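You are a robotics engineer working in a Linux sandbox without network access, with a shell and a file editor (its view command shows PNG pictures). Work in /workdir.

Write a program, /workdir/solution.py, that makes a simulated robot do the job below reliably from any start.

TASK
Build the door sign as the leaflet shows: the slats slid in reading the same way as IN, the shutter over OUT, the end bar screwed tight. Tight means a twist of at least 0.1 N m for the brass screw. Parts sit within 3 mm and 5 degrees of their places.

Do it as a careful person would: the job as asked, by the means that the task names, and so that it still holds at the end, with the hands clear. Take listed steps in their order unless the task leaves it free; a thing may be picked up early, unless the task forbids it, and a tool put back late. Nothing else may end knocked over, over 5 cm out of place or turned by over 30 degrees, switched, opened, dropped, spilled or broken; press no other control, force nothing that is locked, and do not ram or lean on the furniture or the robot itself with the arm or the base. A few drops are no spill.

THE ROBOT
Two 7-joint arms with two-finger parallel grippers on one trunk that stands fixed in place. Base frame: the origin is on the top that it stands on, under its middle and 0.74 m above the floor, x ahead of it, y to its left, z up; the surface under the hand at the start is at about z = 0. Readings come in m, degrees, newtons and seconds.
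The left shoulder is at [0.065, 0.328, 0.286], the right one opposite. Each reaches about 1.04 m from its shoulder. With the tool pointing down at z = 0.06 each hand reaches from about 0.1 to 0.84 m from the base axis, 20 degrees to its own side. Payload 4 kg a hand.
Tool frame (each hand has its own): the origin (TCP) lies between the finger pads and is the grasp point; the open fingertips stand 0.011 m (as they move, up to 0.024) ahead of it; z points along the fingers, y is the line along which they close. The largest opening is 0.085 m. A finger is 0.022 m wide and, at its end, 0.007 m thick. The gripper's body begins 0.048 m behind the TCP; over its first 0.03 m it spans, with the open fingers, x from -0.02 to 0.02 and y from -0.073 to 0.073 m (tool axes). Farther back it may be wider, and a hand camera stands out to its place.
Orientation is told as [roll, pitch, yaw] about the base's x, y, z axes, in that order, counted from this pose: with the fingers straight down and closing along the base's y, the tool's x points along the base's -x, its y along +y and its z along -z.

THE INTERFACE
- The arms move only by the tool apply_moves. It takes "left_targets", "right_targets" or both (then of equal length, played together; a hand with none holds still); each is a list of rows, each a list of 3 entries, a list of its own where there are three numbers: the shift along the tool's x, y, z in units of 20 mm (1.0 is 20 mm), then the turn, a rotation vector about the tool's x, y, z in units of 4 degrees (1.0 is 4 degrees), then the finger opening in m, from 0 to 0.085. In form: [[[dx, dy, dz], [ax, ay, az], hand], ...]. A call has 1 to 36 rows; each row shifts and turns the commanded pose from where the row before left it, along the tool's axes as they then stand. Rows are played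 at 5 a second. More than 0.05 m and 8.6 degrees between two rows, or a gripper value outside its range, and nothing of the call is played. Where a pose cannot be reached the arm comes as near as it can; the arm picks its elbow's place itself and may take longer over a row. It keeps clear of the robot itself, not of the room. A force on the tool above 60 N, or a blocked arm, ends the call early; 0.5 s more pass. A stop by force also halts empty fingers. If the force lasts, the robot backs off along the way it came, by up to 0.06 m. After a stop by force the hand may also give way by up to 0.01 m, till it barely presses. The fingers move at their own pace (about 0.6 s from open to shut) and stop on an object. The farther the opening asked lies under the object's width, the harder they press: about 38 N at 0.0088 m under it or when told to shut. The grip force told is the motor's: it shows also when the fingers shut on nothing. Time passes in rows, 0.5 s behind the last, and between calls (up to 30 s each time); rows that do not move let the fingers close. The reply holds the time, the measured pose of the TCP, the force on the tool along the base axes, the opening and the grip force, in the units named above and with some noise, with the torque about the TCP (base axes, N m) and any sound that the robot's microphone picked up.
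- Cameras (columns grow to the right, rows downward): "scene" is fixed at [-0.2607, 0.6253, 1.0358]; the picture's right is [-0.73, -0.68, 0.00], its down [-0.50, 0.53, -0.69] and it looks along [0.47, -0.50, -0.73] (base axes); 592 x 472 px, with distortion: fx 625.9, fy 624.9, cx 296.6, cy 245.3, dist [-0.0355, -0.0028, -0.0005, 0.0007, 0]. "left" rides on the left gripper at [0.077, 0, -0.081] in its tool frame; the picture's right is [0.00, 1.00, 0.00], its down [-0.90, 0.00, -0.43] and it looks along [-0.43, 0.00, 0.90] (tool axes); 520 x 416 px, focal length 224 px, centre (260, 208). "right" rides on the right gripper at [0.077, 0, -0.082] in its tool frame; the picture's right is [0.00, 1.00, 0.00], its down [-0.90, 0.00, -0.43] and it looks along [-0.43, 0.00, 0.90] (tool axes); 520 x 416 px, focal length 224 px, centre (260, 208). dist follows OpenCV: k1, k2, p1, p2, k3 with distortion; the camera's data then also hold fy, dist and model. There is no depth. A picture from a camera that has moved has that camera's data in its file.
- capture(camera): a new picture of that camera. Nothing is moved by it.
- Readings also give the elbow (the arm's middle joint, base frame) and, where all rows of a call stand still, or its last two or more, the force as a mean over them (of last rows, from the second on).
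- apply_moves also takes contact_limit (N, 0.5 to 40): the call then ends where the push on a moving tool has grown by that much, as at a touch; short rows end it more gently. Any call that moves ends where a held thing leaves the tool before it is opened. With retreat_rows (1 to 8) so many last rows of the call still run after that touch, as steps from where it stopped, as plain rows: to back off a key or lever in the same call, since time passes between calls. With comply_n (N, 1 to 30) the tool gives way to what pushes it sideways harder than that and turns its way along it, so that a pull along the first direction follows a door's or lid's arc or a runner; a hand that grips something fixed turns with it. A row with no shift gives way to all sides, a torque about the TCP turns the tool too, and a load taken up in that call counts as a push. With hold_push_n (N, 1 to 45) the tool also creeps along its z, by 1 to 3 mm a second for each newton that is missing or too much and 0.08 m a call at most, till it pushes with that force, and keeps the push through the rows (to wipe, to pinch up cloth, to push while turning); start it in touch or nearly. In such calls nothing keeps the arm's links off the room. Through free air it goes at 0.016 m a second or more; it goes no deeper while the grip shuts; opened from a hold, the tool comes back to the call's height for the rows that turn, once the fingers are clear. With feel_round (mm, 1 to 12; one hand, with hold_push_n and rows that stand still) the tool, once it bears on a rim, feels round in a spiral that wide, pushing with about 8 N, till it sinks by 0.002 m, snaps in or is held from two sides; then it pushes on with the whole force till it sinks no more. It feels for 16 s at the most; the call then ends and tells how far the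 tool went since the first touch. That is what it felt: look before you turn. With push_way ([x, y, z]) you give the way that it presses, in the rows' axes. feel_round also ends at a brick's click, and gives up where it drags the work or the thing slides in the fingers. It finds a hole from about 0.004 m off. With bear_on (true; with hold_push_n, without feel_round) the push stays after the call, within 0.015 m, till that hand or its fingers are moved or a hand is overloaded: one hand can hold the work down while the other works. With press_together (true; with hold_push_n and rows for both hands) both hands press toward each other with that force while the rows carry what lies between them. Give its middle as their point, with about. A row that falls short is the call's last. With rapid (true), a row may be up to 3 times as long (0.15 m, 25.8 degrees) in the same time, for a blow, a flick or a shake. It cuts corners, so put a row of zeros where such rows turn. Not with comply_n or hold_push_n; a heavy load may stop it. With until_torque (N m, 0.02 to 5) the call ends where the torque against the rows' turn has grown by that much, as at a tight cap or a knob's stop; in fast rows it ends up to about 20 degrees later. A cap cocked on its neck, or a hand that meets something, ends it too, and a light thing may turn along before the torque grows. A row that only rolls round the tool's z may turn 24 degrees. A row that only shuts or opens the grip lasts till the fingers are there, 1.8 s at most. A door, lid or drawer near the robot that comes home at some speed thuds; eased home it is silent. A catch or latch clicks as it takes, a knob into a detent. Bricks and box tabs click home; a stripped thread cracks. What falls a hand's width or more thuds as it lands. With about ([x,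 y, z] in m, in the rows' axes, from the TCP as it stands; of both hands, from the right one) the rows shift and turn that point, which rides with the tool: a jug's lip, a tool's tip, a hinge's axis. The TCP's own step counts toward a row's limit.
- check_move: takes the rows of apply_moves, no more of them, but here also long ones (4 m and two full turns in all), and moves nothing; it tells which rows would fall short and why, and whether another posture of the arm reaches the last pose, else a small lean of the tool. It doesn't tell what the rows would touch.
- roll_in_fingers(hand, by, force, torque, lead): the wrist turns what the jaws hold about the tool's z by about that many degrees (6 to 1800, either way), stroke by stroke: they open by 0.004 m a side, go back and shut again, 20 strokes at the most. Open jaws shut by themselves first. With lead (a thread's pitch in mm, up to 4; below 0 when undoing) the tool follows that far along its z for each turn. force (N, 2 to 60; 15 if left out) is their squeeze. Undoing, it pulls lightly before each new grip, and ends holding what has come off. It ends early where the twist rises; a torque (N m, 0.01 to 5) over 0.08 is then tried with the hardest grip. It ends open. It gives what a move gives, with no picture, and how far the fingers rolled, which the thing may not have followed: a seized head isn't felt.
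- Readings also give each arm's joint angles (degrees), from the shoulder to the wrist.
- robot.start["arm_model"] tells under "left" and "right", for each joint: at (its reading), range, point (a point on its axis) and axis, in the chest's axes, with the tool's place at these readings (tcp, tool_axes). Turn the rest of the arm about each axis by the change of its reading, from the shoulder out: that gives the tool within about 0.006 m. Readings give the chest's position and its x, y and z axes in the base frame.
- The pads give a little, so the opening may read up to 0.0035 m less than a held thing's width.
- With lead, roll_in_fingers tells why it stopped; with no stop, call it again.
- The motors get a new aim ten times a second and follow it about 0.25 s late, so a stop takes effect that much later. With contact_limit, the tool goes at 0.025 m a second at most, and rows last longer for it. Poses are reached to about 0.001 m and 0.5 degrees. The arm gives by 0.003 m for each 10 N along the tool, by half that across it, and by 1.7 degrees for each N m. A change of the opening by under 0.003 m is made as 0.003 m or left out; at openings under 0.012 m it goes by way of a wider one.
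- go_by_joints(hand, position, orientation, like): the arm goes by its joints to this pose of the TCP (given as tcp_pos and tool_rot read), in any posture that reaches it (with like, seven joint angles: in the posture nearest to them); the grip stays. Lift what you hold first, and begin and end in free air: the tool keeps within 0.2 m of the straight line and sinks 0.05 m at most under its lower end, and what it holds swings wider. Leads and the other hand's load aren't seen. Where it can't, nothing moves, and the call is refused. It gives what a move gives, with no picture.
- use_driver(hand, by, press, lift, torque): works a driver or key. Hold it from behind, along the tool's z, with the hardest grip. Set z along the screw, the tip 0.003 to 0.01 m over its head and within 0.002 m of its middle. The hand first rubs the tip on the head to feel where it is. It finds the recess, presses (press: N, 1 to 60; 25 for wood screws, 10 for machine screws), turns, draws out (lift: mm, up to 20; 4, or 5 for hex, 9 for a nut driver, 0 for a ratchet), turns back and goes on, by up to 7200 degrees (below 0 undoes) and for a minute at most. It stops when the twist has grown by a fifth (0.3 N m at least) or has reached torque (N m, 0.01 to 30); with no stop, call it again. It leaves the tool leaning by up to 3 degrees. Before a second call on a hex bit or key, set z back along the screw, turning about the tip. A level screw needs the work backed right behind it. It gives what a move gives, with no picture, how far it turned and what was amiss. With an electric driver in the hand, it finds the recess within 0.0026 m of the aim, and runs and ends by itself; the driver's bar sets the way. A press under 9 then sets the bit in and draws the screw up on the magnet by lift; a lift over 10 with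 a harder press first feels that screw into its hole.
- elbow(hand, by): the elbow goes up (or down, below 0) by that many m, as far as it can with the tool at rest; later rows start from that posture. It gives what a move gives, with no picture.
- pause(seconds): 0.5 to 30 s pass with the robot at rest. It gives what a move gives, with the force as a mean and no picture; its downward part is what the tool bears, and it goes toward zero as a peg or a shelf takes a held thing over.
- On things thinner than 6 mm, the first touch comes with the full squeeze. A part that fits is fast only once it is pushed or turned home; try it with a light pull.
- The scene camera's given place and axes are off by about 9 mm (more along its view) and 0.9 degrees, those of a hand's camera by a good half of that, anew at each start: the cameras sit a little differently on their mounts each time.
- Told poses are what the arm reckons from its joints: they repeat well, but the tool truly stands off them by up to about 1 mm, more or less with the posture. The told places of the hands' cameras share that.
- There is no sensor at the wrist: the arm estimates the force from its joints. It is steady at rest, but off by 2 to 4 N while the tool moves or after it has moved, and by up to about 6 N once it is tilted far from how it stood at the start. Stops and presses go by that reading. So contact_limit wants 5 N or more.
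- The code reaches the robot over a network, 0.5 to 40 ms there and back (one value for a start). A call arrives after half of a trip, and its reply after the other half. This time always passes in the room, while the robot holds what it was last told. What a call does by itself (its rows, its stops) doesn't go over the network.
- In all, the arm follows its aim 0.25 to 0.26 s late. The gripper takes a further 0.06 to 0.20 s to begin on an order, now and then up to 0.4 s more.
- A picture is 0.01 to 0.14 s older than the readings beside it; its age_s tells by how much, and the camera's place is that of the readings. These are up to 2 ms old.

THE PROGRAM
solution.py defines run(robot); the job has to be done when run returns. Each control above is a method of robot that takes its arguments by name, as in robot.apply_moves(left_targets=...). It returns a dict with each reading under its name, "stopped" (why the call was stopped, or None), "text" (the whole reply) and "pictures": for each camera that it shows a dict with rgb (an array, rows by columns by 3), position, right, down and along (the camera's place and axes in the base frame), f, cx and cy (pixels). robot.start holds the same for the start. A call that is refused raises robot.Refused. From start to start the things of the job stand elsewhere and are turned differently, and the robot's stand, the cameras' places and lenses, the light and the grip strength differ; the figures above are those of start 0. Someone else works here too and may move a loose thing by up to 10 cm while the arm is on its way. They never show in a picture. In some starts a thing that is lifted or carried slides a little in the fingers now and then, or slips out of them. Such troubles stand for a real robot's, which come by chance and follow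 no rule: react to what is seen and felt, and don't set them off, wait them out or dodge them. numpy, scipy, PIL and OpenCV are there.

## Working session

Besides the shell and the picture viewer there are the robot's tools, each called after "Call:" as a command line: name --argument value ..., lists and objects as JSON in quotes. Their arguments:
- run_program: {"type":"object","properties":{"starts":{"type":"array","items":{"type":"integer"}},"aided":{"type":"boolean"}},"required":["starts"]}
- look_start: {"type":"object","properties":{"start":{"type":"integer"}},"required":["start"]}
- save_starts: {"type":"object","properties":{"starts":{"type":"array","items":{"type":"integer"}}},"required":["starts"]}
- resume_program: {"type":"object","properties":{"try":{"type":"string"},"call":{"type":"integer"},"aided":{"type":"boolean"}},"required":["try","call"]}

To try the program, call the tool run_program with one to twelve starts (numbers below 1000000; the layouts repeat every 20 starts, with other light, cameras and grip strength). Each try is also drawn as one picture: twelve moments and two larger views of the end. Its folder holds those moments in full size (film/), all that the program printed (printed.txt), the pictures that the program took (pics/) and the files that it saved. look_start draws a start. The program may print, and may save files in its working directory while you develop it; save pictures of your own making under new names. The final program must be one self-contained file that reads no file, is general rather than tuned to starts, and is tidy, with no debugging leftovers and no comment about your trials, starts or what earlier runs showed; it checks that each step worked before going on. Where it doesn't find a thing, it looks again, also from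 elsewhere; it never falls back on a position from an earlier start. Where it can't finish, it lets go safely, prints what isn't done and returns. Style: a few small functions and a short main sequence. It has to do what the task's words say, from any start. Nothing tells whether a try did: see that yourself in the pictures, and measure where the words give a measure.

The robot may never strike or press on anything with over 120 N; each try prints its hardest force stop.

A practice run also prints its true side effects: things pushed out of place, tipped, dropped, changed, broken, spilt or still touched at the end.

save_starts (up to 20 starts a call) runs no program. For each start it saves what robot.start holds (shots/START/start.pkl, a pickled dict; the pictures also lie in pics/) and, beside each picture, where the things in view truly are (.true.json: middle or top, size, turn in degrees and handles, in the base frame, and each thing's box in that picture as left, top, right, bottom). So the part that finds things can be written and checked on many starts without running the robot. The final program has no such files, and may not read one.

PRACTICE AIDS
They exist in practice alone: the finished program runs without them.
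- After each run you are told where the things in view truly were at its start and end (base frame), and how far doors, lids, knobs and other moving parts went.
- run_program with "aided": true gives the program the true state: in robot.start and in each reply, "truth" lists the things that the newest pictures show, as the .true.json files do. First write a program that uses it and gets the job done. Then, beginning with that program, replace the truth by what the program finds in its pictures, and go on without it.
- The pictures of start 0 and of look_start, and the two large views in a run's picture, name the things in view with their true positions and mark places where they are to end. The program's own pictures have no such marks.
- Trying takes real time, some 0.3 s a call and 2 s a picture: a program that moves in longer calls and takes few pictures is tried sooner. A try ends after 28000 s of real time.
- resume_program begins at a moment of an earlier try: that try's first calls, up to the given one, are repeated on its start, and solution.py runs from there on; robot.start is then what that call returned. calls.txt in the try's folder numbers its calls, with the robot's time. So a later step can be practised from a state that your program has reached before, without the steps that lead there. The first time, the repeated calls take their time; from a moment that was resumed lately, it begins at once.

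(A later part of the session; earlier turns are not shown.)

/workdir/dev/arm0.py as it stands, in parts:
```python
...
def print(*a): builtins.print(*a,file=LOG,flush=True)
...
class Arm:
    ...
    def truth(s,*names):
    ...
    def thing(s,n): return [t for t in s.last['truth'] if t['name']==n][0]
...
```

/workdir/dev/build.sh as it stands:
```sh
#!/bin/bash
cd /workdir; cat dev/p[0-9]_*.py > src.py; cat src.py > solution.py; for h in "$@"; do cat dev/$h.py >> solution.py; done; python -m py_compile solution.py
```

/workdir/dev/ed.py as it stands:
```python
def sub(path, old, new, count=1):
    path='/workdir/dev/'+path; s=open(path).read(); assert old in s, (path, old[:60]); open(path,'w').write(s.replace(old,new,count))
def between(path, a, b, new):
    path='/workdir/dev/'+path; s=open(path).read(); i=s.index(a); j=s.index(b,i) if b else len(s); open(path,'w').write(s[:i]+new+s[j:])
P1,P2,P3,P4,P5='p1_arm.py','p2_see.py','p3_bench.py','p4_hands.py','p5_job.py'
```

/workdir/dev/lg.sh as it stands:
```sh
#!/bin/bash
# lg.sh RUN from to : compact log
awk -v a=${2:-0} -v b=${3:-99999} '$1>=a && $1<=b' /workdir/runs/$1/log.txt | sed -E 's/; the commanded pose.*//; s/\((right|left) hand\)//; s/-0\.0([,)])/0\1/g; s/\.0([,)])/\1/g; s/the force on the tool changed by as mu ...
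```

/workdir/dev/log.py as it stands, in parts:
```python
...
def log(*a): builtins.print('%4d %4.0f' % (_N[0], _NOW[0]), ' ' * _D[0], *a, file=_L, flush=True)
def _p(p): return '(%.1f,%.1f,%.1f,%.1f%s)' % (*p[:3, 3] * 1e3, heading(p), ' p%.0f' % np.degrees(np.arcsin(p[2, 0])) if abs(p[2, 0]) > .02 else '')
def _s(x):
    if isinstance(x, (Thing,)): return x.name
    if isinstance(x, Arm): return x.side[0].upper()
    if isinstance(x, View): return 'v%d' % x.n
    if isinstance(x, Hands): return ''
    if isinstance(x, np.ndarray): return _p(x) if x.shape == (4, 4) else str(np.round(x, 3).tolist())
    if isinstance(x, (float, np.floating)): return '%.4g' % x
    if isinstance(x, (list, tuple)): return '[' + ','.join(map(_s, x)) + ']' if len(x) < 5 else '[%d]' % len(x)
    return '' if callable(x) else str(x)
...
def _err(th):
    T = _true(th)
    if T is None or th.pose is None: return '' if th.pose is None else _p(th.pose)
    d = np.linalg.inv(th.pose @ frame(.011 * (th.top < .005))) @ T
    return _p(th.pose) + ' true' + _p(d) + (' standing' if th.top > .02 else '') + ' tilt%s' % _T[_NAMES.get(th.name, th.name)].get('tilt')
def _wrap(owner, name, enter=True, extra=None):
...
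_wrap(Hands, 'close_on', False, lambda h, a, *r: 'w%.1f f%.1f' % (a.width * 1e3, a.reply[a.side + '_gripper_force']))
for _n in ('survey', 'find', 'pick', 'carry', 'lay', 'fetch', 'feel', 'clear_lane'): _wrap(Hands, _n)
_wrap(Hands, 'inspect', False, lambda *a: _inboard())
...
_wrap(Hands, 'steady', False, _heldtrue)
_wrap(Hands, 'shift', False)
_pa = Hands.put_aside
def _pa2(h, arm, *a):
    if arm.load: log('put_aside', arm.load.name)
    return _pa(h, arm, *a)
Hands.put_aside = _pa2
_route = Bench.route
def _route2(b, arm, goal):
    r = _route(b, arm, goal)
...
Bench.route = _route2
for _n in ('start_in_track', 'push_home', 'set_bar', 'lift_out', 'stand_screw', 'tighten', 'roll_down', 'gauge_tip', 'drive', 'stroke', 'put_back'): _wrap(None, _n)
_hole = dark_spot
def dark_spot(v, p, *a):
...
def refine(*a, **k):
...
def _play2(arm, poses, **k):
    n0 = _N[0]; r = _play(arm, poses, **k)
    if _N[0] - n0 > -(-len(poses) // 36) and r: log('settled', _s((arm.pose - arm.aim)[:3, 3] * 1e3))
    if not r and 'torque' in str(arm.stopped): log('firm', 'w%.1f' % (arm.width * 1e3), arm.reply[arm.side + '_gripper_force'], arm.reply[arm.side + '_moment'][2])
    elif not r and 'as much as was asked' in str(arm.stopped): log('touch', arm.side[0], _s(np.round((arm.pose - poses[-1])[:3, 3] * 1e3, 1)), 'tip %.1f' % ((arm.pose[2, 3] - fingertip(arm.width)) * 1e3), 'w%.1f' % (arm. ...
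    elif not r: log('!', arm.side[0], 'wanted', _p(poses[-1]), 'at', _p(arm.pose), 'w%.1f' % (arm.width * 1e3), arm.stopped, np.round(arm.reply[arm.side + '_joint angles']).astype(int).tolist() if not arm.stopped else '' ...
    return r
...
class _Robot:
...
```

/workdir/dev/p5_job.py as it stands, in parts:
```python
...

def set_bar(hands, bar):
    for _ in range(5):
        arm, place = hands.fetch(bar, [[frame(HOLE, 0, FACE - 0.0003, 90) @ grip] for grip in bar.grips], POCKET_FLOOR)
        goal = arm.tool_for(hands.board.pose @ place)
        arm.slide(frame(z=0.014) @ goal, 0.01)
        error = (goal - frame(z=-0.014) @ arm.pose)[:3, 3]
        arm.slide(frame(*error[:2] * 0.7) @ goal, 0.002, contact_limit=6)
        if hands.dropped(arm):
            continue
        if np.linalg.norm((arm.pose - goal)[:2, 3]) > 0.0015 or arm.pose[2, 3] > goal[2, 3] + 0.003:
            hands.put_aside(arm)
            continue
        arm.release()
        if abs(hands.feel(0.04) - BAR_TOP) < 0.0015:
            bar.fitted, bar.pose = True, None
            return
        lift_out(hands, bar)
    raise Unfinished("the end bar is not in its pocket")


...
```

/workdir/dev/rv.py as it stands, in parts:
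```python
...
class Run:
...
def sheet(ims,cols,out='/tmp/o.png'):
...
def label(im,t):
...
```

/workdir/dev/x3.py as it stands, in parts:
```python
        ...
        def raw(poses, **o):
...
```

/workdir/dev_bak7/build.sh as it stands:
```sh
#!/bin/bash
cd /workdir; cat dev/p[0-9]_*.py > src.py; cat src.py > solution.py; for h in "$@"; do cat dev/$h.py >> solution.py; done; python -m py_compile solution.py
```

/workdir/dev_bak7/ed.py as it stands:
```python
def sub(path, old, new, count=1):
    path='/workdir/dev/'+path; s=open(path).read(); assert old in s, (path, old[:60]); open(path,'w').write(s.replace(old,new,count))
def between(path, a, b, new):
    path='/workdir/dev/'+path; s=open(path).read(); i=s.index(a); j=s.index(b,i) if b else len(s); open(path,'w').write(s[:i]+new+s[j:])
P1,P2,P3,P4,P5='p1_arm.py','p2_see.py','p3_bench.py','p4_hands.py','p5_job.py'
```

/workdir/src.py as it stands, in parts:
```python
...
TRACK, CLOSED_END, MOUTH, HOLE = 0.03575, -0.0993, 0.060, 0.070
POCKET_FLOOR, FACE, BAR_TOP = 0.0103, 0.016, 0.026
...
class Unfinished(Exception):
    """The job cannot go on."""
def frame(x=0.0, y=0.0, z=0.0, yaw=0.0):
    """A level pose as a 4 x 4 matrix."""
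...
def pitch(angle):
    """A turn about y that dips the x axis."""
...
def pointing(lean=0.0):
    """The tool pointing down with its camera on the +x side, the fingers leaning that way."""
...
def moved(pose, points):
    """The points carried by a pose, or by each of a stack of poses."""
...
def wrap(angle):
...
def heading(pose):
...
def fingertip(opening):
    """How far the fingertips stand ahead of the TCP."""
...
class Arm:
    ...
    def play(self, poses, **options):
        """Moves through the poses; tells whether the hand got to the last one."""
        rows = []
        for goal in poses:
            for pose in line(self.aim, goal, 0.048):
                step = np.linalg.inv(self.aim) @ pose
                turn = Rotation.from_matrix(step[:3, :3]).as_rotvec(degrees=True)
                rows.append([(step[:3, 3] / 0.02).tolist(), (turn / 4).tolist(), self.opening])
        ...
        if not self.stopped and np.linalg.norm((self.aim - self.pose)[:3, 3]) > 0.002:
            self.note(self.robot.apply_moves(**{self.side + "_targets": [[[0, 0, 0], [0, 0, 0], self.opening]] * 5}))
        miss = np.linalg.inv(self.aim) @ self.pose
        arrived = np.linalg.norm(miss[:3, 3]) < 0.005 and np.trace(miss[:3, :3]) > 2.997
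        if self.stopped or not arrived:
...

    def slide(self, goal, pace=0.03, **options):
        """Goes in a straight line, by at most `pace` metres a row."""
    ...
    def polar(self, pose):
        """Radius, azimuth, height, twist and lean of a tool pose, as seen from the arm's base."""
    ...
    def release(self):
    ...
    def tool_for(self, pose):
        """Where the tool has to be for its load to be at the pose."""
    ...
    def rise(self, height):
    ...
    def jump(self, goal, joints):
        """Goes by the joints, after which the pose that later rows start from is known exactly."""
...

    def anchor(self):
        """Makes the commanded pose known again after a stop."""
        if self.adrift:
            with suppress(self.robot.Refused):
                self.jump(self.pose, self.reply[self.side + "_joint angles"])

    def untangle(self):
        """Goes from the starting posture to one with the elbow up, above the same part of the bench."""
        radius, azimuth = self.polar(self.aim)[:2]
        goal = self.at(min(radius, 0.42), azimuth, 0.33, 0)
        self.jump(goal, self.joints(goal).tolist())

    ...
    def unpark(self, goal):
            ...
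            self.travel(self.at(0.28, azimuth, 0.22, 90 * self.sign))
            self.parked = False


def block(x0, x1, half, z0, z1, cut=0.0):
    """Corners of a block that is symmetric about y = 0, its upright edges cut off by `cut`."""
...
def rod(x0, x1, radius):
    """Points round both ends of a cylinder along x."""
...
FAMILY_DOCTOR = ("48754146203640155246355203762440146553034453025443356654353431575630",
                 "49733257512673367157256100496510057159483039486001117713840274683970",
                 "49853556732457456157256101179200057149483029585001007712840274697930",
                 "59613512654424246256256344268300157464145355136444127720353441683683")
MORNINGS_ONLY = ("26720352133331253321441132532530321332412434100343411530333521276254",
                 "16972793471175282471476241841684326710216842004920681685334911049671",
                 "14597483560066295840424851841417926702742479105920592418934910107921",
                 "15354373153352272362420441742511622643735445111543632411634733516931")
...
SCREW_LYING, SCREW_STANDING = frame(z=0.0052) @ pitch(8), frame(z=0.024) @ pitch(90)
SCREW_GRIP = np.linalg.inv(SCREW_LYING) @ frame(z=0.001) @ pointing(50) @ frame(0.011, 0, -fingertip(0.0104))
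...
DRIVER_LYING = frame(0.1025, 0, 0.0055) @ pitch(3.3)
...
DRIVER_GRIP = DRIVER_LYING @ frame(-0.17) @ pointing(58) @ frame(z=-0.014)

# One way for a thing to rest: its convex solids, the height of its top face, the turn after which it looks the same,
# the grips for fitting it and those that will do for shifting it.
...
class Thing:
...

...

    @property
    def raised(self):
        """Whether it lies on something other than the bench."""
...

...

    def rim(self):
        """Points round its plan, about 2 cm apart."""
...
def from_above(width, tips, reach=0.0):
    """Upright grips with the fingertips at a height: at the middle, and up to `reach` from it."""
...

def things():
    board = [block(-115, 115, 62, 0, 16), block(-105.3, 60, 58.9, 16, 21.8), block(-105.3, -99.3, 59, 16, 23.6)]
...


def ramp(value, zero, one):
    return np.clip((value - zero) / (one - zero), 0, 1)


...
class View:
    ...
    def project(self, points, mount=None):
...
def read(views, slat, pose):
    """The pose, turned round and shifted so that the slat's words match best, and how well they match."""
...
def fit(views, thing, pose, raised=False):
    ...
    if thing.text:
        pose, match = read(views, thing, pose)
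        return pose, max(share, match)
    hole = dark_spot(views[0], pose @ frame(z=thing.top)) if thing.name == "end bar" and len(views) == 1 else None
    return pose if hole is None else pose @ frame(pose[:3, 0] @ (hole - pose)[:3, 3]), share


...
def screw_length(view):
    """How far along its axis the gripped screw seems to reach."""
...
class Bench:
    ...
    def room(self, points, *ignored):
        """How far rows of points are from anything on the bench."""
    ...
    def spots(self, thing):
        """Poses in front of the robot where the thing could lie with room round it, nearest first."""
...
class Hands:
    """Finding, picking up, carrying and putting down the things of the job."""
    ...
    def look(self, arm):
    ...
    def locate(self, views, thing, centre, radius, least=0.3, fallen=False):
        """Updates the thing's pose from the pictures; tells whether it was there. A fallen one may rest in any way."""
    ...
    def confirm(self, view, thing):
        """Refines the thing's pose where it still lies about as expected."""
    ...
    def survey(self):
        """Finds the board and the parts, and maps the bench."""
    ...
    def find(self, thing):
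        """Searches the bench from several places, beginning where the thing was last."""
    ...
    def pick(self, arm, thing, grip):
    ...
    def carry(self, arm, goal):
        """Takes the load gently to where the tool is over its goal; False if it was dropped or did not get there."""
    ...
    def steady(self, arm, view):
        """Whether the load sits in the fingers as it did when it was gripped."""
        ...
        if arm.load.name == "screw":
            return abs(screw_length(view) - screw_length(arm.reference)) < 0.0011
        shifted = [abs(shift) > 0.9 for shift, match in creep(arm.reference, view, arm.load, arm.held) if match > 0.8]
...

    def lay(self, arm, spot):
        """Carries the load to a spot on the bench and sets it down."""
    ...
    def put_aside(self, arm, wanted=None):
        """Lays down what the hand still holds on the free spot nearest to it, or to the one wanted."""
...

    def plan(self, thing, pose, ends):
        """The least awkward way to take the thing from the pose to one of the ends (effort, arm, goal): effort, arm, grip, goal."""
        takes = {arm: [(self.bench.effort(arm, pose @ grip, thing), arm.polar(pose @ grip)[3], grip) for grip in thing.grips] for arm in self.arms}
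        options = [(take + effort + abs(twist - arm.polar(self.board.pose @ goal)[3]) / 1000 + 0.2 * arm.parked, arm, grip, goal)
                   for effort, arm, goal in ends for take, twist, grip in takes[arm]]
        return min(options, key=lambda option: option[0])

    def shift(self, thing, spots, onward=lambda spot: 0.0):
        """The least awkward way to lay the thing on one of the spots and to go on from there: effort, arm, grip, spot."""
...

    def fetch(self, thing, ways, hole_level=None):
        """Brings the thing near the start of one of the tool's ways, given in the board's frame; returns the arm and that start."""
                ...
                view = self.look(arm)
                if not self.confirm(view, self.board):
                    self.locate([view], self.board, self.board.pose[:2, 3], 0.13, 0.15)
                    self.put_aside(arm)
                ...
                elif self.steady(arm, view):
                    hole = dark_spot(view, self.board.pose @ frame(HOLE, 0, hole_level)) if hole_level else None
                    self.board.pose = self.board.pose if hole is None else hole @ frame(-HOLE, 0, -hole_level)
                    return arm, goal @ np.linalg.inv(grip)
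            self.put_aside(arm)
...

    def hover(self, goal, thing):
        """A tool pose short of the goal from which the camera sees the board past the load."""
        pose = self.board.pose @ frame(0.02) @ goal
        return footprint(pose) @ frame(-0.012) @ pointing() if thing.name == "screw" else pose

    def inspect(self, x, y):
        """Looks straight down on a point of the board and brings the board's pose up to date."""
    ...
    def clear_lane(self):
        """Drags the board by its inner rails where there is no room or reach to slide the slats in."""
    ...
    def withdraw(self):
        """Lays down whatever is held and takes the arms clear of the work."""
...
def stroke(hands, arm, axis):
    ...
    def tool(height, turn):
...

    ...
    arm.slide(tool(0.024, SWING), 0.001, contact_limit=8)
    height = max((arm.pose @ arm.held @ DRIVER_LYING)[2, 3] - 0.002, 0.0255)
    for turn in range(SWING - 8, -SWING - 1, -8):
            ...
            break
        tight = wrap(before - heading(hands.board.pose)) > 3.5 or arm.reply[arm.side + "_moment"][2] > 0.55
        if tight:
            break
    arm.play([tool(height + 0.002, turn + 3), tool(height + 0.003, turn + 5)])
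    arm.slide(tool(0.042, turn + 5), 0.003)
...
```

View /tmp/o.png

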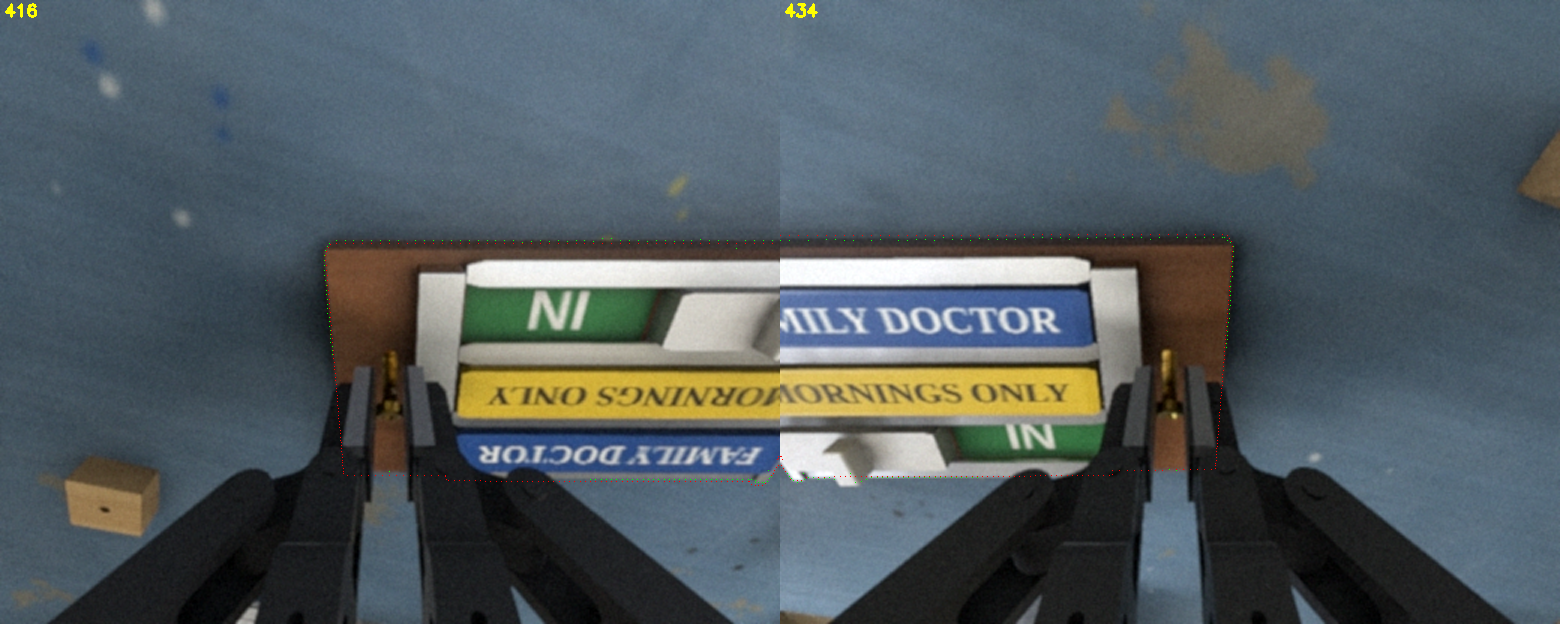

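```bash
cd /workdir/dev; python3 - <<'E'
from ed import *
sub(P4,'''                if not self.confirm(view, self.board):
                    self.locate''','''                if not self.sight(view, hole_level):
                    self.locate''')
between(P4,'                    hole = dark_spot(view, self.board.pose @ frame(HOLE','                    return arm, goal @','')
sub(P4,'frame(-0.012) @ pointing() if thing.name == "screw" else pose\n','''frame(-0.02) @ pointing() if thing.name == "screw" else pose

    def sight(self, view, hole_level):
        """Whether the board is about where it was; its pose is refined by its outline and, at a given level, its hole."""
        before, there = self.board.pose, self.confirm(view, self.board)
        for pose in (self.board.pose, before) if hole_level else ():
            hole = dark_spot(view, pose @ frame(HOLE, 0, hole_level))
            if hole is not None and (there or refine([view], self.board, before)[1] > 0.3):
                self.board.pose = hole @ frame(-HOLE, 0, -hole_level)
                return True
        return there
''')
sub(P4,'screw_length(arm.reference)) < 0.0011','screw_length(arm.reference)) < 0.0019')
between(P1,'    def anchor(self):','    def untangle','''    def anchor(self):
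        """Makes the commanded pose known again after a stop, and brings the elbow back up if it has strayed."""
        joints = self.reply[self.side + "_joint angles"]
        with suppress(self.robot.Refused):
            if abs(wrap(joints[2])) > 65 or joints[5] < -5:
                self.rise(0.22)
                self.untangle()
            elif self.adrift:
                self.jump(self.pose, joints)

''')
sub(P1,'"""Goes from the starting posture to one with the elbow up, above the same part of the bench."""','"""Goes to a posture with the elbow up, above the same part of the bench."""')
sub(P1,'''            self.parked = False
''','''            self.parked, self.adrift = False, True
''')
sub(P1,'''self.opening]] * 5}))
''','''self.opening]] * 5}))
            self.adrift |= np.linalg.norm((self.aim - self.pose)[:3, 3]) > 0.002
''')
sub(P5,'''[2, 3] - 0.002, 0.0255)''','''[2, 3] - 0.0028, 0.0245)''')
sub(P5,'heading(hands.board.pose)) > 3.5 or','heading(hands.board.pose)) > 6 or')
sub(P5,'''[tool(height + 0.002, turn + 3), tool(height + 0.003, turn + 5)]''','''[tool(height + 0.001, turn + 3), tool(height + 0.003, turn + 5)]''')
sub('log.py',"log('settled', _s((arm.pose - arm.aim)[:3, 3] * 1e3))","log('settled', _s((arm.pose - arm.aim)[:3, 3] * 1e3), np.round(arm.reply[arm.side + '_joint angles']).astype(int).tolist())")
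sub('log.py',"_wrap(Hands, 'shift', False)","_wrap(Hands, 'shift', False)\n_wrap(Arm, 'untangle', False, lambda a: a.side)\n_anchor = Arm.anchor\ndef _anchor2(a):\n    q = a.reply[a.side + '_joint angles']\n    if abs(q[2]) > 45 or q[5] < 0: log('posture', a.side, np.round(q).astype(int).tolist())\n    _anchor(a)\nArm.anchor = _anchor2")
sub('log.py',"    if isinstance(x, np.ndarray): return _p(x) if x.shape == (4, 4) else","    if isinstance(x, np.ndarray): return _p(x) if x.shape == (4, 4) else '' if x.size > 20 else")
E
./build.sh log; cd ..; W=210 dev/lg.sh 042_start4 215 275 | grep -v "confirm\|route\|settled"; echo; W=210 dev/lg.sh 042_start5 490 570 | grep -v "confirm\|route\|settled\|hole v"
```

```text
216 364 locate [v216] hours slat [0.362, 0.07] 0.13 OK (362.2,70.5,0,-120) true(0.5,0,6,0) tilt0
221 369 pick OK 
221 369 carry R (168.7,-29.7,16.6,-105)
223 372 ! r wanted (168.7,-29.5,65.9,75) at (271.4,39.1,66.3,66) w0.0 stopped in row 5 : the held thing left the tool
224 373 find hours slat
234 383 follow [v228,v231,v234] OK s0.85 (211.7,129.9,0,-105) true(-0.2,0.3,12,0) tilt0
234 383 locate [v228,v231,v234] hours slat [0.271, 0.039] 0.25 0.22 True OK (300.2,56.2,0,-113.5) true(0.7,-1,6,0.5) tilt0
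234 383 carry NO 
234 383 pick R hours slat (0,0,28,180)
236 389 locate [v236] hours slat [0.3, 0.056] 0.13 OK (299.9,56.9,0,-113.4) true(1.2,-0.5,6,0.4) tilt0
241 394 pick OK 
241 394 carry R (169.2,-29.3,16.2,-105)
243 398 ! r wanted (169,-29.8,66.5,75) at (215.2,8.7,66.2,70.7) w0.0 stopped in row 5 : the held thing left the tool
244 399 find hours slat
254 409 follow [v248,v251,v254] OK s0.83 (211.2,129.7,0,-105.1) true(-0.5,0.7,12,0.1) tilt0
254 409 locate [v248,v251,v254] hours slat [0.215, 0.009] 0.25 0.22 True OK (285,31.7,8.3,-126.6) true(-0.9,0.6,-1.3,-0.4) tilt174
254 409 carry NO 
254 409 detour hours slat [(145.3,0,44.5,180)] -> [0.2424,L,(0,0,28,180),(361.2,69.7,0,-120)] 
254 409 pick L hours slat (0,0,28,180)
264 432 pick NO 
264 432 detour hours slat [(145.3,0,44.5,180)] -> [0.2484,L,(0,0,28,180),(361.2,69.7,0,-120)] 
264 432 pick L hours slat (0,0,28,180)

491 808 follow [v491] OK s0.91 (178.5,-85.1,0,10) true(0.3,-1,12,0) tilt0
491 808 inspect -0.0203 -0.03575 -> v491 na(-20,36,22,0) ho(-20.2,0.5,22,0) sh(-60,-35.1,27,180)
491 808 set_bar end bar
491 808 fetch end bar [(70,0,51.9,-90),(70,0,51.9,90)] 0.0103
491 808 pick R end bar (0,0,36.2,0)
502 836 locate [v502] end bar [0.427, -0.328] 0.13 OK (427.8,-328.4,0,47.5) true(-0.3,-0.6,8,179.5) tilt0
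507 841 pick OK 
507 841 carry R (266.9,-68.8,16.3,100)
510 848 carry OK 
511 848 steady R v511 NO [[-1.75, 0.94], [-5, 0.13], [-1.5, 0.9], [-1.5, 0.17], [-0.75, 0.84]] true(0.2,-0.4,7.4,180) tilt 1
511 848 put_aside R
511 848 carry R (419.7,-326.4,0,-120)
514 859 carry OK 
514 859 lower R (419.7,-326.4,0,-120)
518 864 pick R end bar (0,0,36.2,180)
521 872 locate [v521] end bar [0.42, -0.326] 0.13 OK (419.3,-325.6,0,-119.7) true(0.5,0,8,179.7) tilt0
528 879 pick OK 
528 879 carry R (268.4,-71.5,17.7,-80)
530 884 ! r wanted (268.3,-70.8,60.3,100) at (401.3,-128.5,57.8,88.2) w0.0 stopped in row 11 : the held thing left the tool
531 885 find end bar
541 896 follow [v535,v538,v541] OK s0.70 (177.7,-85.2,0,9.8) true(1.2,-1,12,0.2) tilt0
541 896 locate [v535,v538,v541] end bar [0.401, -0.129] 0.25 0.22 True OK (386.4,-158.3,0,-97.6) true(-0.4,0.6,9,-175.4) tilt90
541 896 carry NO 
541 896 pick R end bar (0,0,36.2,180)
543 903 locate [v543] end bar [0.386, -0.158] 0.13 OK (386.9,-159,0,-97.2) true(-1,0,9,-175.8) tilt90
548 908 pick OK 
548 908 carry R (266.5,-71.1,15.2,-80.2)
550 912 carry OK 
551 912 steady R v551 OK [[-0.5, 0.95], [1, 0.13], [-4, 0.21], [-8, 0.18], [0, 0.7]] true(-2.4,-0.1,8.4,155.5) tilt 90
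551 912 fetch -> [R,(70,0,15.7,-90)] 
554 917 feel 0.04
558 922 touch r [0.2, 0.6, 8.3] tip 30.3 w0.0
559 923 feel -> 0.03028 
559 923 lift_out end bar
563 927 follow [v563] OK s0.80 (178.6,-85.6,0,10.1) true(0.3,-0.4,12,-0.1) tilt0
563 927 inspect 0.07 0 -> v563 na(-20,36,22,0) ho(-20.2,0.5,22,0) sh(-60,-35.1,27,180) en(69.7,3.9,22,0)
566 934 put_aside R
566 934 carry R (238.6,64.4,0,180)
568 940 carry OK 
568 940 lower R (238.6,64.4,0,180)
```

```bash
cd /workdir; cat > /tmp/t7.py <<'E'
import sys; sys.path.insert(0,'dev')
from rv import *
ims=[]
for run,name,ns in (('042_start4','hours slat',(248,251,254)),('042_start5','end bar',(521,543,545))):
    R=Run(run); print([v['n'] for v in R.V if ns[0]<=v['n']<ns[-1]+30])
    for n in ns:
        v=R[n]; t=v.truth[name]; u=v.project(np.array(t['centre'])).round().astype(int); print(t)
        u=np.clip(u,(85,85),(435,331))
        ims.append(label(cv2.resize(v.raw[u[1]-85:u[1]+85,u[0]-85:u[0]+85,::-1],None,fx=3,fy=3,interpolation=cv2.INTER_CUBIC),n))
sheet(ims,3)
E
python3 /tmp/t7.py
```

```text
[248, 251, 254, 264, 267, 270, 283]
{'name': 'hours slat', 'centre': [0.286, 0.032, 0.007], 'size': [0.159, 0.031, 0.011], 'yaw': -127.0, 'tilt': 174, 'foot_top_z': [0.0, 0.014]}
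{'name': 'hours slat', 'centre': [0.286, 0.032, 0.007], 'size': [0.159, 0.031, 0.011], 'yaw': -127.0, 'tilt': 174, 'foot_top_z': [0.0, 0.014]}
{'name': 'hours slat', 'centre': [0.286, 0.032, 0.007], 'size': [0.159, 0.031, 0.011], 'yaw': -127.0, 'tilt': 174, 'foot_top_z': [0.0, 0.014]}
[521, 523, 528, 535, 538, 541, 543, 545, 548, 551, 563, 574]
{'name': 'end bar', 'centre': [0.419, -0.326, 0.008], 'size': [0.017, 0.112, 0.016], 'yaw': -30.0, 'tilt': 0, 'foot_top_z': [0.0, 0.016]}
{'name': 'end bar', 'centre': [0.387, -0.158, 0.009], 'size': [0.017, 0.112, 0.016], 'yaw': -3.0, 'tilt': 90, 'foot_top_z': [0.0, 0.017]}
{'name': 'end bar', 'centre': [0.387, -0.158, 0.009], 'size': [0.017, 0.112, 0.016], 'yaw': -3.0, 'tilt': 90, 'foot_top_z': [0.0, 0.017]}
```

View /tmp/o.png

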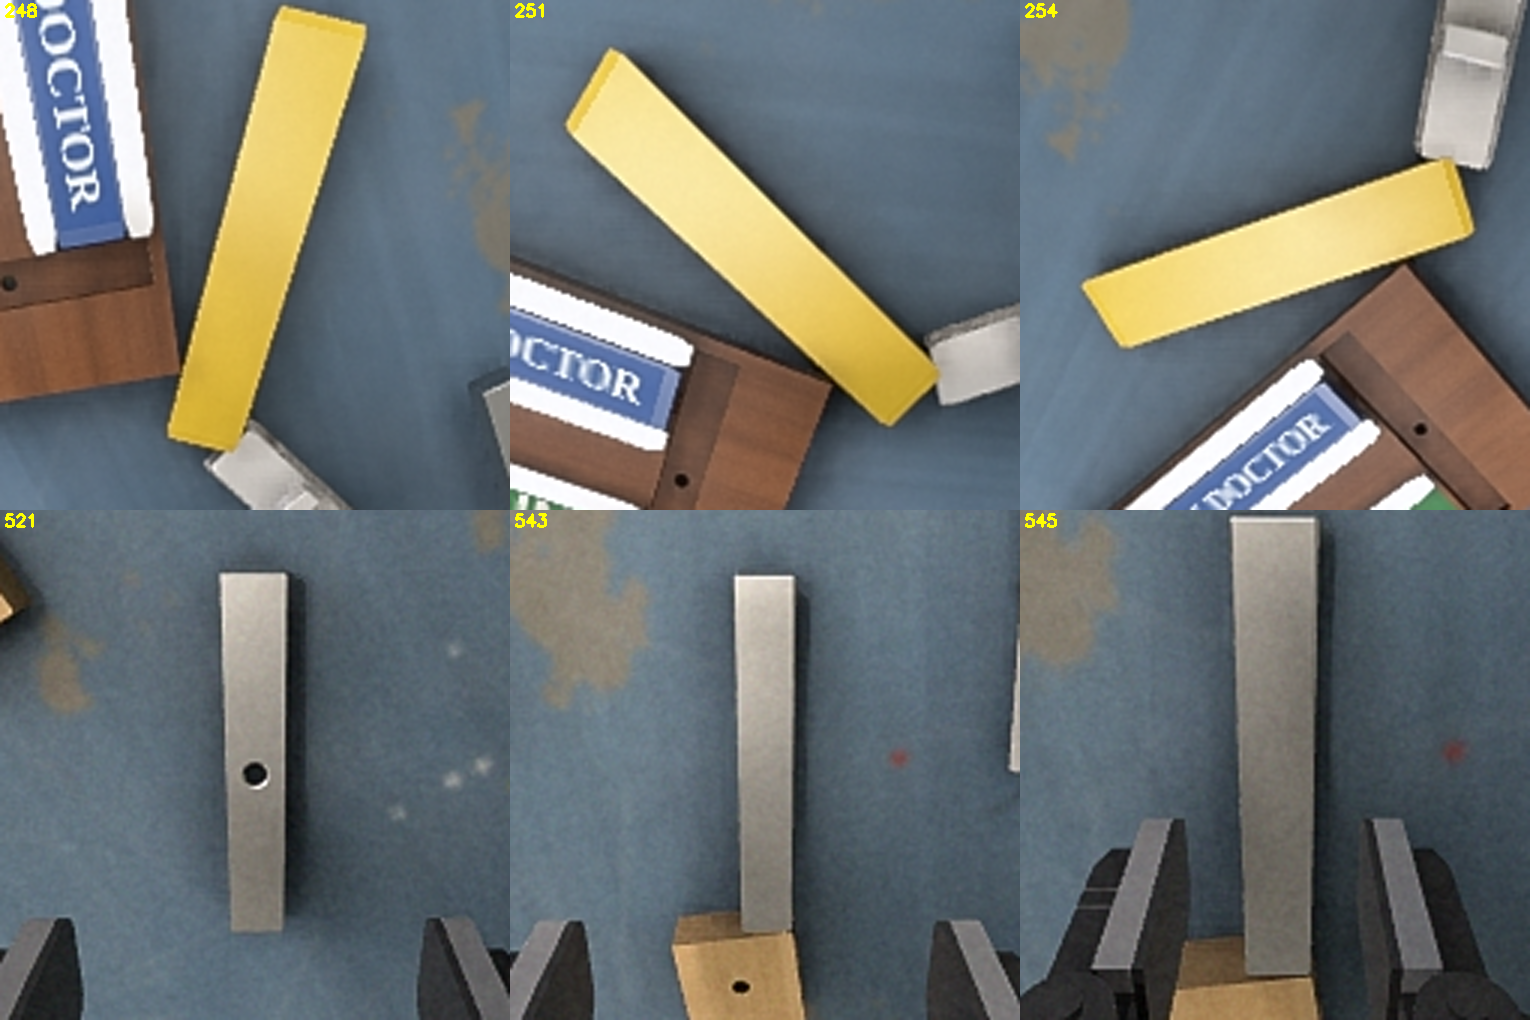

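```bash
cd /workdir; cp -r dev dev_bak8; cd dev; python3 - <<'E'
from ed import *
between(P2,'# One way for a thing to rest','    @property\n    def raised','''# One way for a thing to rest: its convex solids, its width between the fingers, the height of its top face,
# the turn after which it looks the same, the grips for fitting it and those that will do for shifting it.
Posture = namedtuple("Posture", "solids width top symmetry grips spare_grips")


class Thing:
    """A part of the job: how it looks, how it is held, and what is known of its pose."""

    def __init__(self, name, colour, least, *postures, marks=(), text=None):
        self.name, self.colour, self.least, self.marks, self.text = name, colour, least, marks, text
        self.postures, self.pose, self.home, self.fitted = postures, None, None, False
        self.assume(postures[0])

    def assume(self, posture):
        self.solids, self.width, self.top, self.symmetry, self.grips, self.spare_grips = self.posture = posture
        self.face_down = self.text is not None and posture is not self.postures[0]
        self.corners = np.vstack(self.solids)
        self.low, self.high = self.corners.min(0), self.corners.max(0)

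''')
between(P2,'def things():','def ramp(','''def slats():
    slat, shutter = ([block(-half, half, 15.4, 0, 3, 3), block(-half, half, 12.5, 3, 11, 2)] for half in (79.3, 39.5))
    face_up = Posture(slat, 0.025, 0.011, 360, from_above(0.025, 0.0042)[:1], from_above(0.025, 0.0042, 0.055))
    by_an_end = [frame(yaw=yaw) @ frame(-0.05, 0, 0.0108) @ pointing(60) @ frame(z=-fingertip(0.031)) for yaw in (0, 180)]
    face_down = Posture([solid * [1, 1, -1] + [0, 0, 0.011] for solid in slat], 0.031, 0.011, 180, by_an_end, from_above(0.031, 0.0042, 0.055))
    shutter = Posture(shutter + [block(-5, 5, 10.5, 11, 21)], 0.025, 0.011, 180, from_above(0.025, 0.0042), from_above(0.025, 0.0042, 0.027))
    return [Thing("name slat", "blue", 0.66, face_up, face_down, text=FAMILY_DOCTOR),
            Thing("hours slat", "yellow", 0.66, face_up, face_down, text=MORNINGS_ONLY),
            Thing("shutter", "grey", 0.4, shutter)]


def screw_and_driver():
    screw = [rod(-1.5, 2, 5), rod(2, 23, 2.5), rod(23, 24, 1.8)]
    askew = [frame(yaw=yaw) @ grip for yaw in (0, 20, -20) for grip in from_above(0.0104, 0.002)]
    lying = Posture([moved(SCREW_LYING, solid) for solid in screw], 0.0104, 0.004, 360, [SCREW_LYING @ SCREW_GRIP], askew)
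    round_head = [frame(yaw=yaw) @ SCREW_STANDING @ SCREW_GRIP for yaw in range(0, 360, 30)]
    standing = Posture([moved(SCREW_STANDING, solid) for solid in screw], 0.0104, 0.025, 1, round_head, round_head)
    handle = np.vstack([rod(-204, -203, 7), rod(-196, -157, 16), rod(-128, -127, 13)])
    driver = [moved(DRIVER_LYING, solid) for solid in (handle, rod(-127, -106, 13), rod(-106, -2, 2.7))]
    across = [frame(x, 0, 0.0145, yaw) @ pointing(lean) @ frame(z=-0.013) for x in (-0.045, -0.06) for yaw in (0, 180) for lean in (0, 20, -20)]
    marks = [("red", block(-98, -85, 11, 0, 0)), ("red", block(-22, -6, 10, 0, 0)), ("solid", block(5, 95, 1.5, 0, 0))]
    return [Thing("screw", "brass", 0.4, lying, standing),
            Thing("screwdriver", "solid", 0.3, Posture(driver, 0.0328, 0.017, 360, [DRIVER_GRIP], across), marks=marks)]


def things():
    board = [block(-115, 115, 62, 0, 16), block(-105.3, 60, 58.9, 16, 21.8), block(-105.3, -99.3, 59, 16, 23.6)]
    board = Posture(board, 0.0463, FACE, 360, from_above(0.0463, 0.0172, 0.044), [])
    marks = [("wood", block(82, 112, 58, 0, 0)), ("green", block(-15, 55, 9, 0, 0) - [0, TRACK, 0])]
    bar = Posture([block(-55.8, 55.8, 8.5, 0, 16)], 0.017, 0.016, 180, from_above(0.017, 0.012), from_above(0.017, 0.009, 0.04))
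    return [Thing("board", "solid", 0.55, board, marks=marks), *slats(), Thing("end bar", "grey", 0.4, bar), *screw_and_driver()]


''')
sub(P2,'''        pose, match = read(views, thing, pose)
        return pose, max(share, match)
''','''        worded, match = read(views, thing, pose)
        return (pose, 1.2 * share * (match < 0.6)) if thing.face_down else (worded, max(share, match))
''')
between(P4,'    def plan(self','    def shift(','''    def plan(self, thing, pose, ends):
        """The least awkward way to take the thing from the pose to one of the ends: effort, arm, grip, goal."""
        takes = {arm: [(self.bench.effort(arm, pose @ grip, thing), arm.polar(pose @ grip)[3], grip) for grip in thing.grips] for arm in self.arms}
        options = [(take + effort + abs(twist - last_twist) / 1000 + 0.2 * arm.parked, arm, grip, goal)
                   for effort, arm, last_twist, goal in ends for take, twist, grip in takes[arm]]
        return min(options, key=lambda option: option[0])

''')
between(P4,'    def fetch(self','    def hover(','''    def take(self, thing, ways):
        """Picks the thing up so that the tool can go one of the ways, or else lays it where that is easier.

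        Returns the arm, where the tool starts on that way, and where the thing then is.
        """
        ends = [(max(self.bench.effort(arm, pose, thing) for pose in way), arm, arm.polar(way[0])[3], way[0]) for arm in self.arms for way in ways]
        least = {arm: min(end[0] for end in ends if end[1] is arm) for arm in self.arms}
        ends = [end for end in ends if end[0] <= least[end[1]] + 0.5]
        effort, arm, grip, goal = self.plan(thing, thing.pose, ends)
        effort = np.inf if thing.raised else effort
        detour = self.shift(thing, self.bench.spots(thing)[:800], lambda spot: self.plan(thing, spot, ends)[0]) if effort > 2 else (np.inf,)
        if min(effort, detour[0]) > 6:
            raise Unfinished("there is no good hold on the " + thing.name)
        if detour[0] + 1 < effort:
            _, arm, grip, spot = detour
            if self.pick(arm, thing, grip):
                self.lay(arm, spot)
                self.put_aside(arm)
        else:
            self.pick(arm, thing, grip)
        return arm, goal, goal @ np.linalg.inv(grip)

    def turn_over(self, slat):
        """Swings a slat that lies on its face over its end, and lets it sink onto its back."""
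        over = frame(slat.low[0], 0, 0.002) @ pitch(120) @ frame(slat.low[0], 0, -slat.top) @ slat.grips[0]
        arm, goal, _ = self.take(slat, [[spot @ over] for spot in self.bench.spots(slat)[:150]])
        if arm.load and self.carry(arm, goal):
            arm.slide(goal, 0.005, contact_limit=10)
            arm.release()
            slat.pose = goal @ np.linalg.inv(over)
            self.find(slat)
        self.put_aside(arm)

    def fetch(self, thing, ways, hole_level=None):
        """Brings the thing near the start of one of the tool's ways, given in the board's frame; returns the arm and the thing's place."""
        for _ in range(24):
            if thing.face_down:
                self.turn_over(thing)
                continue
            arm, goal, place = self.take(thing, self.board.pose @ np.array(ways))
            place = np.linalg.inv(self.board.pose) @ place
            if arm.load and self.carry(arm, self.hover(goal, thing)):
                view = self.look(arm)
                if not self.sight(view, hole_level):
                    self.locate([view], self.board, self.board.pose[:2, 3], 0.13, 0.15)
                    self.put_aside(arm)
                    self.inspect(HOLE, 0)
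                    self.clear_lane()
                elif self.steady(arm, view):
                    return arm, place
            self.put_aside(arm)
        raise Unfinished("the " + thing.name + " could not be brought to the board")

''')
sub(P4,'pose = self.board.pose @ frame(0.02) @ goal\n','pose = frame(*self.board.pose[:2, 0] * 0.02) @ goal\n')
sub(P5,'''def set_bar(hands, bar):
    for _ in range(5):
''','''def topple(hands, arm, bar, place):
    """Lets the bar tip off the board's end, near a corner, which turns it onto its next side."""
    board = hands.board
    side = max((-0.045, 0.045), key=lambda y: hands.bench.room(moved(board.pose @ frame(0.135, y, 0, 90), bar.rim()[None]), bar, board).min())
    edge = arm.tool_for(board.pose @ frame(board.high[0] + 0.003 - HOLE, side, 0.001) @ place)
    arm.slide(frame(z=0.01) @ edge, 0.01)
    arm.slide(edge, 0.003)
    arm.grip(0.075)
    arm.load, bar.pose = None, board.pose @ frame(0.13, side, 0, 90)
    hands.find(bar)


def set_bar(hands, bar):
    for _ in range(8):
''')
sub(P5,'''        goal = arm.tool_for(hands.board.pose @ place)
        arm.slide(frame(z=0.014)''','''        if dark_spot(arm.reference, arm.reference.tool @ arm.held @ frame(z=bar.top)) is None:
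            topple(hands, arm, bar, place)
            continue
        goal = arm.tool_for(hands.board.pose @ place)
        arm.slide(frame(z=0.014)''')
sub('log.py',"'carry', 'lay',","'carry', 'lay', 'turn_over',")
sub('log.py',"'roll_down', 'gauge_tip'","'roll_down', 'topple', 'gauge_tip'")
sub('log.py',"(' standing' if th.top > .02 else '')","(' standing' if th.top > .02 else ' facedown' if th.face_down else '')")
E
grep -n "dark_spot" p5_job.py; cat > x2.py <<'E'


def run(robot):
    for t in robot.start.get('truth') or (): _T[t['name']] = t
    hands = Hands(_Robot(robot))
    _, name, hours, shutter, bar, screw, driver = hands.things
    try:
        hands.survey(); hands.clear_lane()
        ways = [[frame(HOLE, 0, FACE - 0.0003, 90) @ grip] for grip in bar.grips]
        for k in range(3):
            arm, place = hands.fetch(bar, ways, POCKET_FLOOR)
            log('HOLE', dark_spot(arm.reference, arm.reference.tool @ arm.held @ frame(z=bar.top)) is not None, _p(place))
            topple(hands, arm, bar, place)
        for slat in (name, hours):
            # lay it on its face with the same swing
            up, down = slat.postures
            slat.assume(up._replace(grips=[frame(z=0) @ g for g in down.grips])); slat.face_down = False
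            hands.turn_over(slat)
            log('FLIPPED', _err(slat))
            for k in range(4):
                if slat.face_down: hands.turn_over(slat)
            log('BACK', _err(slat))
    except Exception: log(traceback.format_exc())
    hands.withdraw()
E
./build.sh log x2
```

```text
99:        if dark_spot(arm.reference, arm.reference.tool @ arm.held @ frame(z=bar.top)) is None:
187:    bit = dark_spot(hands.look(arm), frame(*tip[:2], arm.pose[2, 3] - bottom, heading(arm.pose)) @ frame(-0.003), 0.003)
224:        head = dark_spot(view, axis @ frame(z=0.028), 0.0052, "cold light")
```

Call:
run_program --starts '[7,17,1,14]' --aided true

```text
start 7: the program ran to its end; ended at 420 s after 244 calls; force stops 0; side effects: none; picture: runs/051_start7/film.png
truly, at the start (base frame, m): door sign board middle [0.194, 0.005, 0.012], turned -113.0 degrees; name slat middle [0.408, 0.035, 0.006], turned -92.0 degrees; hours slat middle [0.355, -0.053, 0.006], turned -90.0 degrees; shutter middle [0.463, -0.299, 0.011], turned -94.0 degrees; end bar middle [0.159, -0.2, 0.008], turned 15.0 degrees; brass screw middle [0.329, -0.178, 0.004], turned 157.0 degrees; leaflet middle [0.582, -0.03, 0.133], turned -90.0 degrees; mug middle [0.6, -0.41, 0.048], turned 130.0 degrees; screw holder middle [0.368, -0.235, 0.009], turned -90.0 degrees; letter c middle [0.391, 0.301, 0.008], turned -104.0 degrees; cross screwdriver middle [0.231, 0.215, 0.015], turned 158.0 degrees; letter e middle [0.383, 0.38, 0.008], turned -84.0 degrees; insulating tape middle [0.61, 0.41, 0.01], turned 90.0 degrees
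truly, at the end (base frame, m): door sign board middle [0.202, 0.022, 0.012], turned -69.0 degrees; name slat middle [0.408, 0.035, 0.006], turned -92.0 degrees; hours slat middle [0.355, -0.053, 0.006], turned -90.0 degrees; shutter middle [0.463, -0.299, 0.011], turned -94.0 degrees; end bar middle [0.221, -0.141, 0.009], turned 112.0 degrees; brass screw middle [0.329, -0.178, 0.004], turned 157.0 degrees; name board middle [0.248, 0.58, 0.013], turned -90.0 degrees; letter i middle [0.391, 0.46, 0.008], turned -110.0 degrees; cross screwdriver middle [0.231, 0.215, 0.015], turned 158.0 degrees; letter e middle [0.383, 0.38, 0.008], turned -84.0 degrees; letter c middle [0.391, 0.301, 0.008], turned -104.0 degrees

start 17: the program ran to its end; ended at 414 s after 220 calls; force stops 0; side effects: none; picture: runs/051_start17/film.png
truly, at the start (base frame, m): door sign board middle [0.213, 0.015, 0.012], turned 95.0 degrees; name slat middle [0.412, 0.131, 0.006], turned -94.0 degrees; hours slat middle [0.336, 0.038, 0.006], turned -92.0 degrees; shutter middle [0.485, -0.266, 0.011], turned -92.0 degrees; end bar middle [0.422, -0.042, 0.008], turned -178.0 degrees; brass screw middle [0.19, -0.214, 0.004], turned -155.0 degrees; leaflet middle [0.565, 0.085, 0.133], turned -86.0 degrees; screw holder middle [0.368, -0.185, 0.009], turned -90.0 degrees; letter c middle [0.391, 0.351, 0.008], turned -104.0 degrees; cross screwdriver middle [0.278, 0.261, 0.015], turned 177.0 degrees; letter e middle [0.383, 0.43, 0.008], turned -84.0 degrees; mug middle [0.6, -0.36, 0.048], turned 130.0 degrees; insulating tape middle [0.61, 0.46, 0.01], turned 90.0 degrees; letter i middle [0.391, 0.51, 0.008], turned -110.0 degrees
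truly, at the end (base frame, m): door sign board middle [0.174, -0.008, 0.012], turned 51.0 degrees; name slat middle [0.412, 0.131, 0.006], turned -94.0 degrees; hours slat middle [0.336, 0.038, 0.006], turned -92.0 degrees; shutter middle [0.485, -0.266, 0.011], turned -92.0 degrees; end bar middle [0.227, 0.128, 0.008], turned -125.0 degrees; brass screw middle [0.19, -0.214, 0.004], turned -155.0 degrees; letter e middle [0.383, 0.43, 0.008], turned -84.0 degrees; letter i middle [0.391, 0.51, 0.008], turned -110.0 degrees; cross screwdriver middle [0.278, 0.261, 0.015], turned 177.0 degrees; letter c middle [0.391, 0.351, 0.008], turned -104.0 degrees

start 1: the program ran to its end; ended at 281 s after 154 calls; force stops 0; side effects: none; picture: runs/051_start1/film.png
truly, at the start (base frame, m): door sign board middle [0.157, -0.571, 0.012], turned 113.0 degrees; name slat middle [0.436, -0.445, 0.006], turned -104.0 degrees; hours slat middle [0.306, -0.578, 0.006], turned -82.0 degrees; shutter middle [0.432, -0.586, 0.011], turned -5.0 degrees; end bar middle [0.325, -0.424, 0.008], turned 134.0 degrees; brass screw middle [0.398, -0.844, 0.004], turned -90.0 degrees; letter i middle [0.441, -0.04, 0.008], turned -110.0 degrees; steel parts dish middle [0.64, 0.08, 0.021], turned 90.0 degrees; letter a middle [0.433, 0.04, 0.008], turned -80.0 degrees; insulating tape middle [0.66, -0.09, 0.01], turned 90.0 degrees; letter e middle [0.433, -0.12, 0.008], turned -84.0 degrees; letter m middle [0.441, 0.12, 0.008], turned -95.0 degrees; letter c middle [0.441, -0.199, 0.008], turned -104.0 degrees; screw holder middle [0.418, -0.735, 0.009], turned -90.0 degrees; letter s middle [0.433, 0.2, 0.008], turned -75.0 degrees; name board middle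 [0.298, 0.08, 0.013], turned -90.0 degrees
truly, at the end (base frame, m): door sign board middle [0.151, -0.661, 0.012], turned 38.0 degrees; name slat middle [0.436, -0.445, 0.006], turned -104.0 degrees; hours slat middle [0.335, -0.631, 0.006], turned -81.0 degrees; shutter middle [0.432, -0.586, 0.011], turned -5.0 degrees; end bar middle [0.232, -0.542, 0.009], turned 61.0 degrees; brass screw middle [0.398, -0.844, 0.004], turned -90.0 degrees; cross screwdriver middle [0.338, -0.293, 0.015], turned 162.0 degrees; letter l middle [0.433, 0.36, 0.008], turned -82.0 degrees

start 14: the program ran to its end; ended at 376 s after 195 calls; force stops 0; side effects: none; picture: runs/051_start14/film.png
truly, at the start (base frame, m): door sign board middle [0.191, 0.093, 0.012], turned 99.0 degrees; name slat middle [0.459, 0.156, 0.006], turned -87.0 degrees; hours slat middle [0.318, 0.07, 0.006], turned -102.0 degrees; shutter middle [0.313, -0.092, 0.011], turned 178.0 degrees; end bar middle [0.398, -0.004, 0.008], turned -8.0 degrees; brass screw middle [0.475, -0.069, 0.004], turned -26.0 degrees; letter c middle [0.441, 0.401, 0.008], turned -104.0 degrees; leaflet middle [0.609, -0.01, 0.133], turned -87.0 degrees; screw holder middle [0.418, -0.135, 0.009], turned -90.0 degrees; letter e middle [0.433, 0.48, 0.008], turned -84.0 degrees; cross screwdriver middle [0.222, 0.342, 0.015], turned -148.0 degrees; letter i middle [0.441, 0.56, 0.008], turned -110.0 degrees; insulating tape middle [0.66, 0.51, 0.01], turned 90.0 degrees; mug middle [0.65, -0.31, 0.048], turned 130.0 degrees; letter a middle [0.433, 0.64, 0.008], turned -80.0 degrees
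truly, at the end (base frame, m): door sign board middle [0.166, 0.129, 0.012], turned 25.0 degrees; name slat middle [0.459, 0.156, 0.006], turned -87.0 degrees; hours slat middle [0.317, 0.071, 0.006], turned -102.0 degrees; shutter middle [0.313, -0.092, 0.011], turned 178.0 degrees; end bar middle [0.286, 0.237, 0.009], turned 25.0 degrees; brass screw middle [0.475, -0.069, 0.004], turned -26.0 degrees; cross screwdriver middle [0.222, 0.342, 0.015], turned -148.0 degrees; name board middle [0.298, 0.68, 0.013], turned -90.0 degrees; letter e middle [0.433, 0.48, 0.008], turned -84.0 degrees; letter c middle [0.441, 0.401, 0.008], turned -104.0 degrees
```

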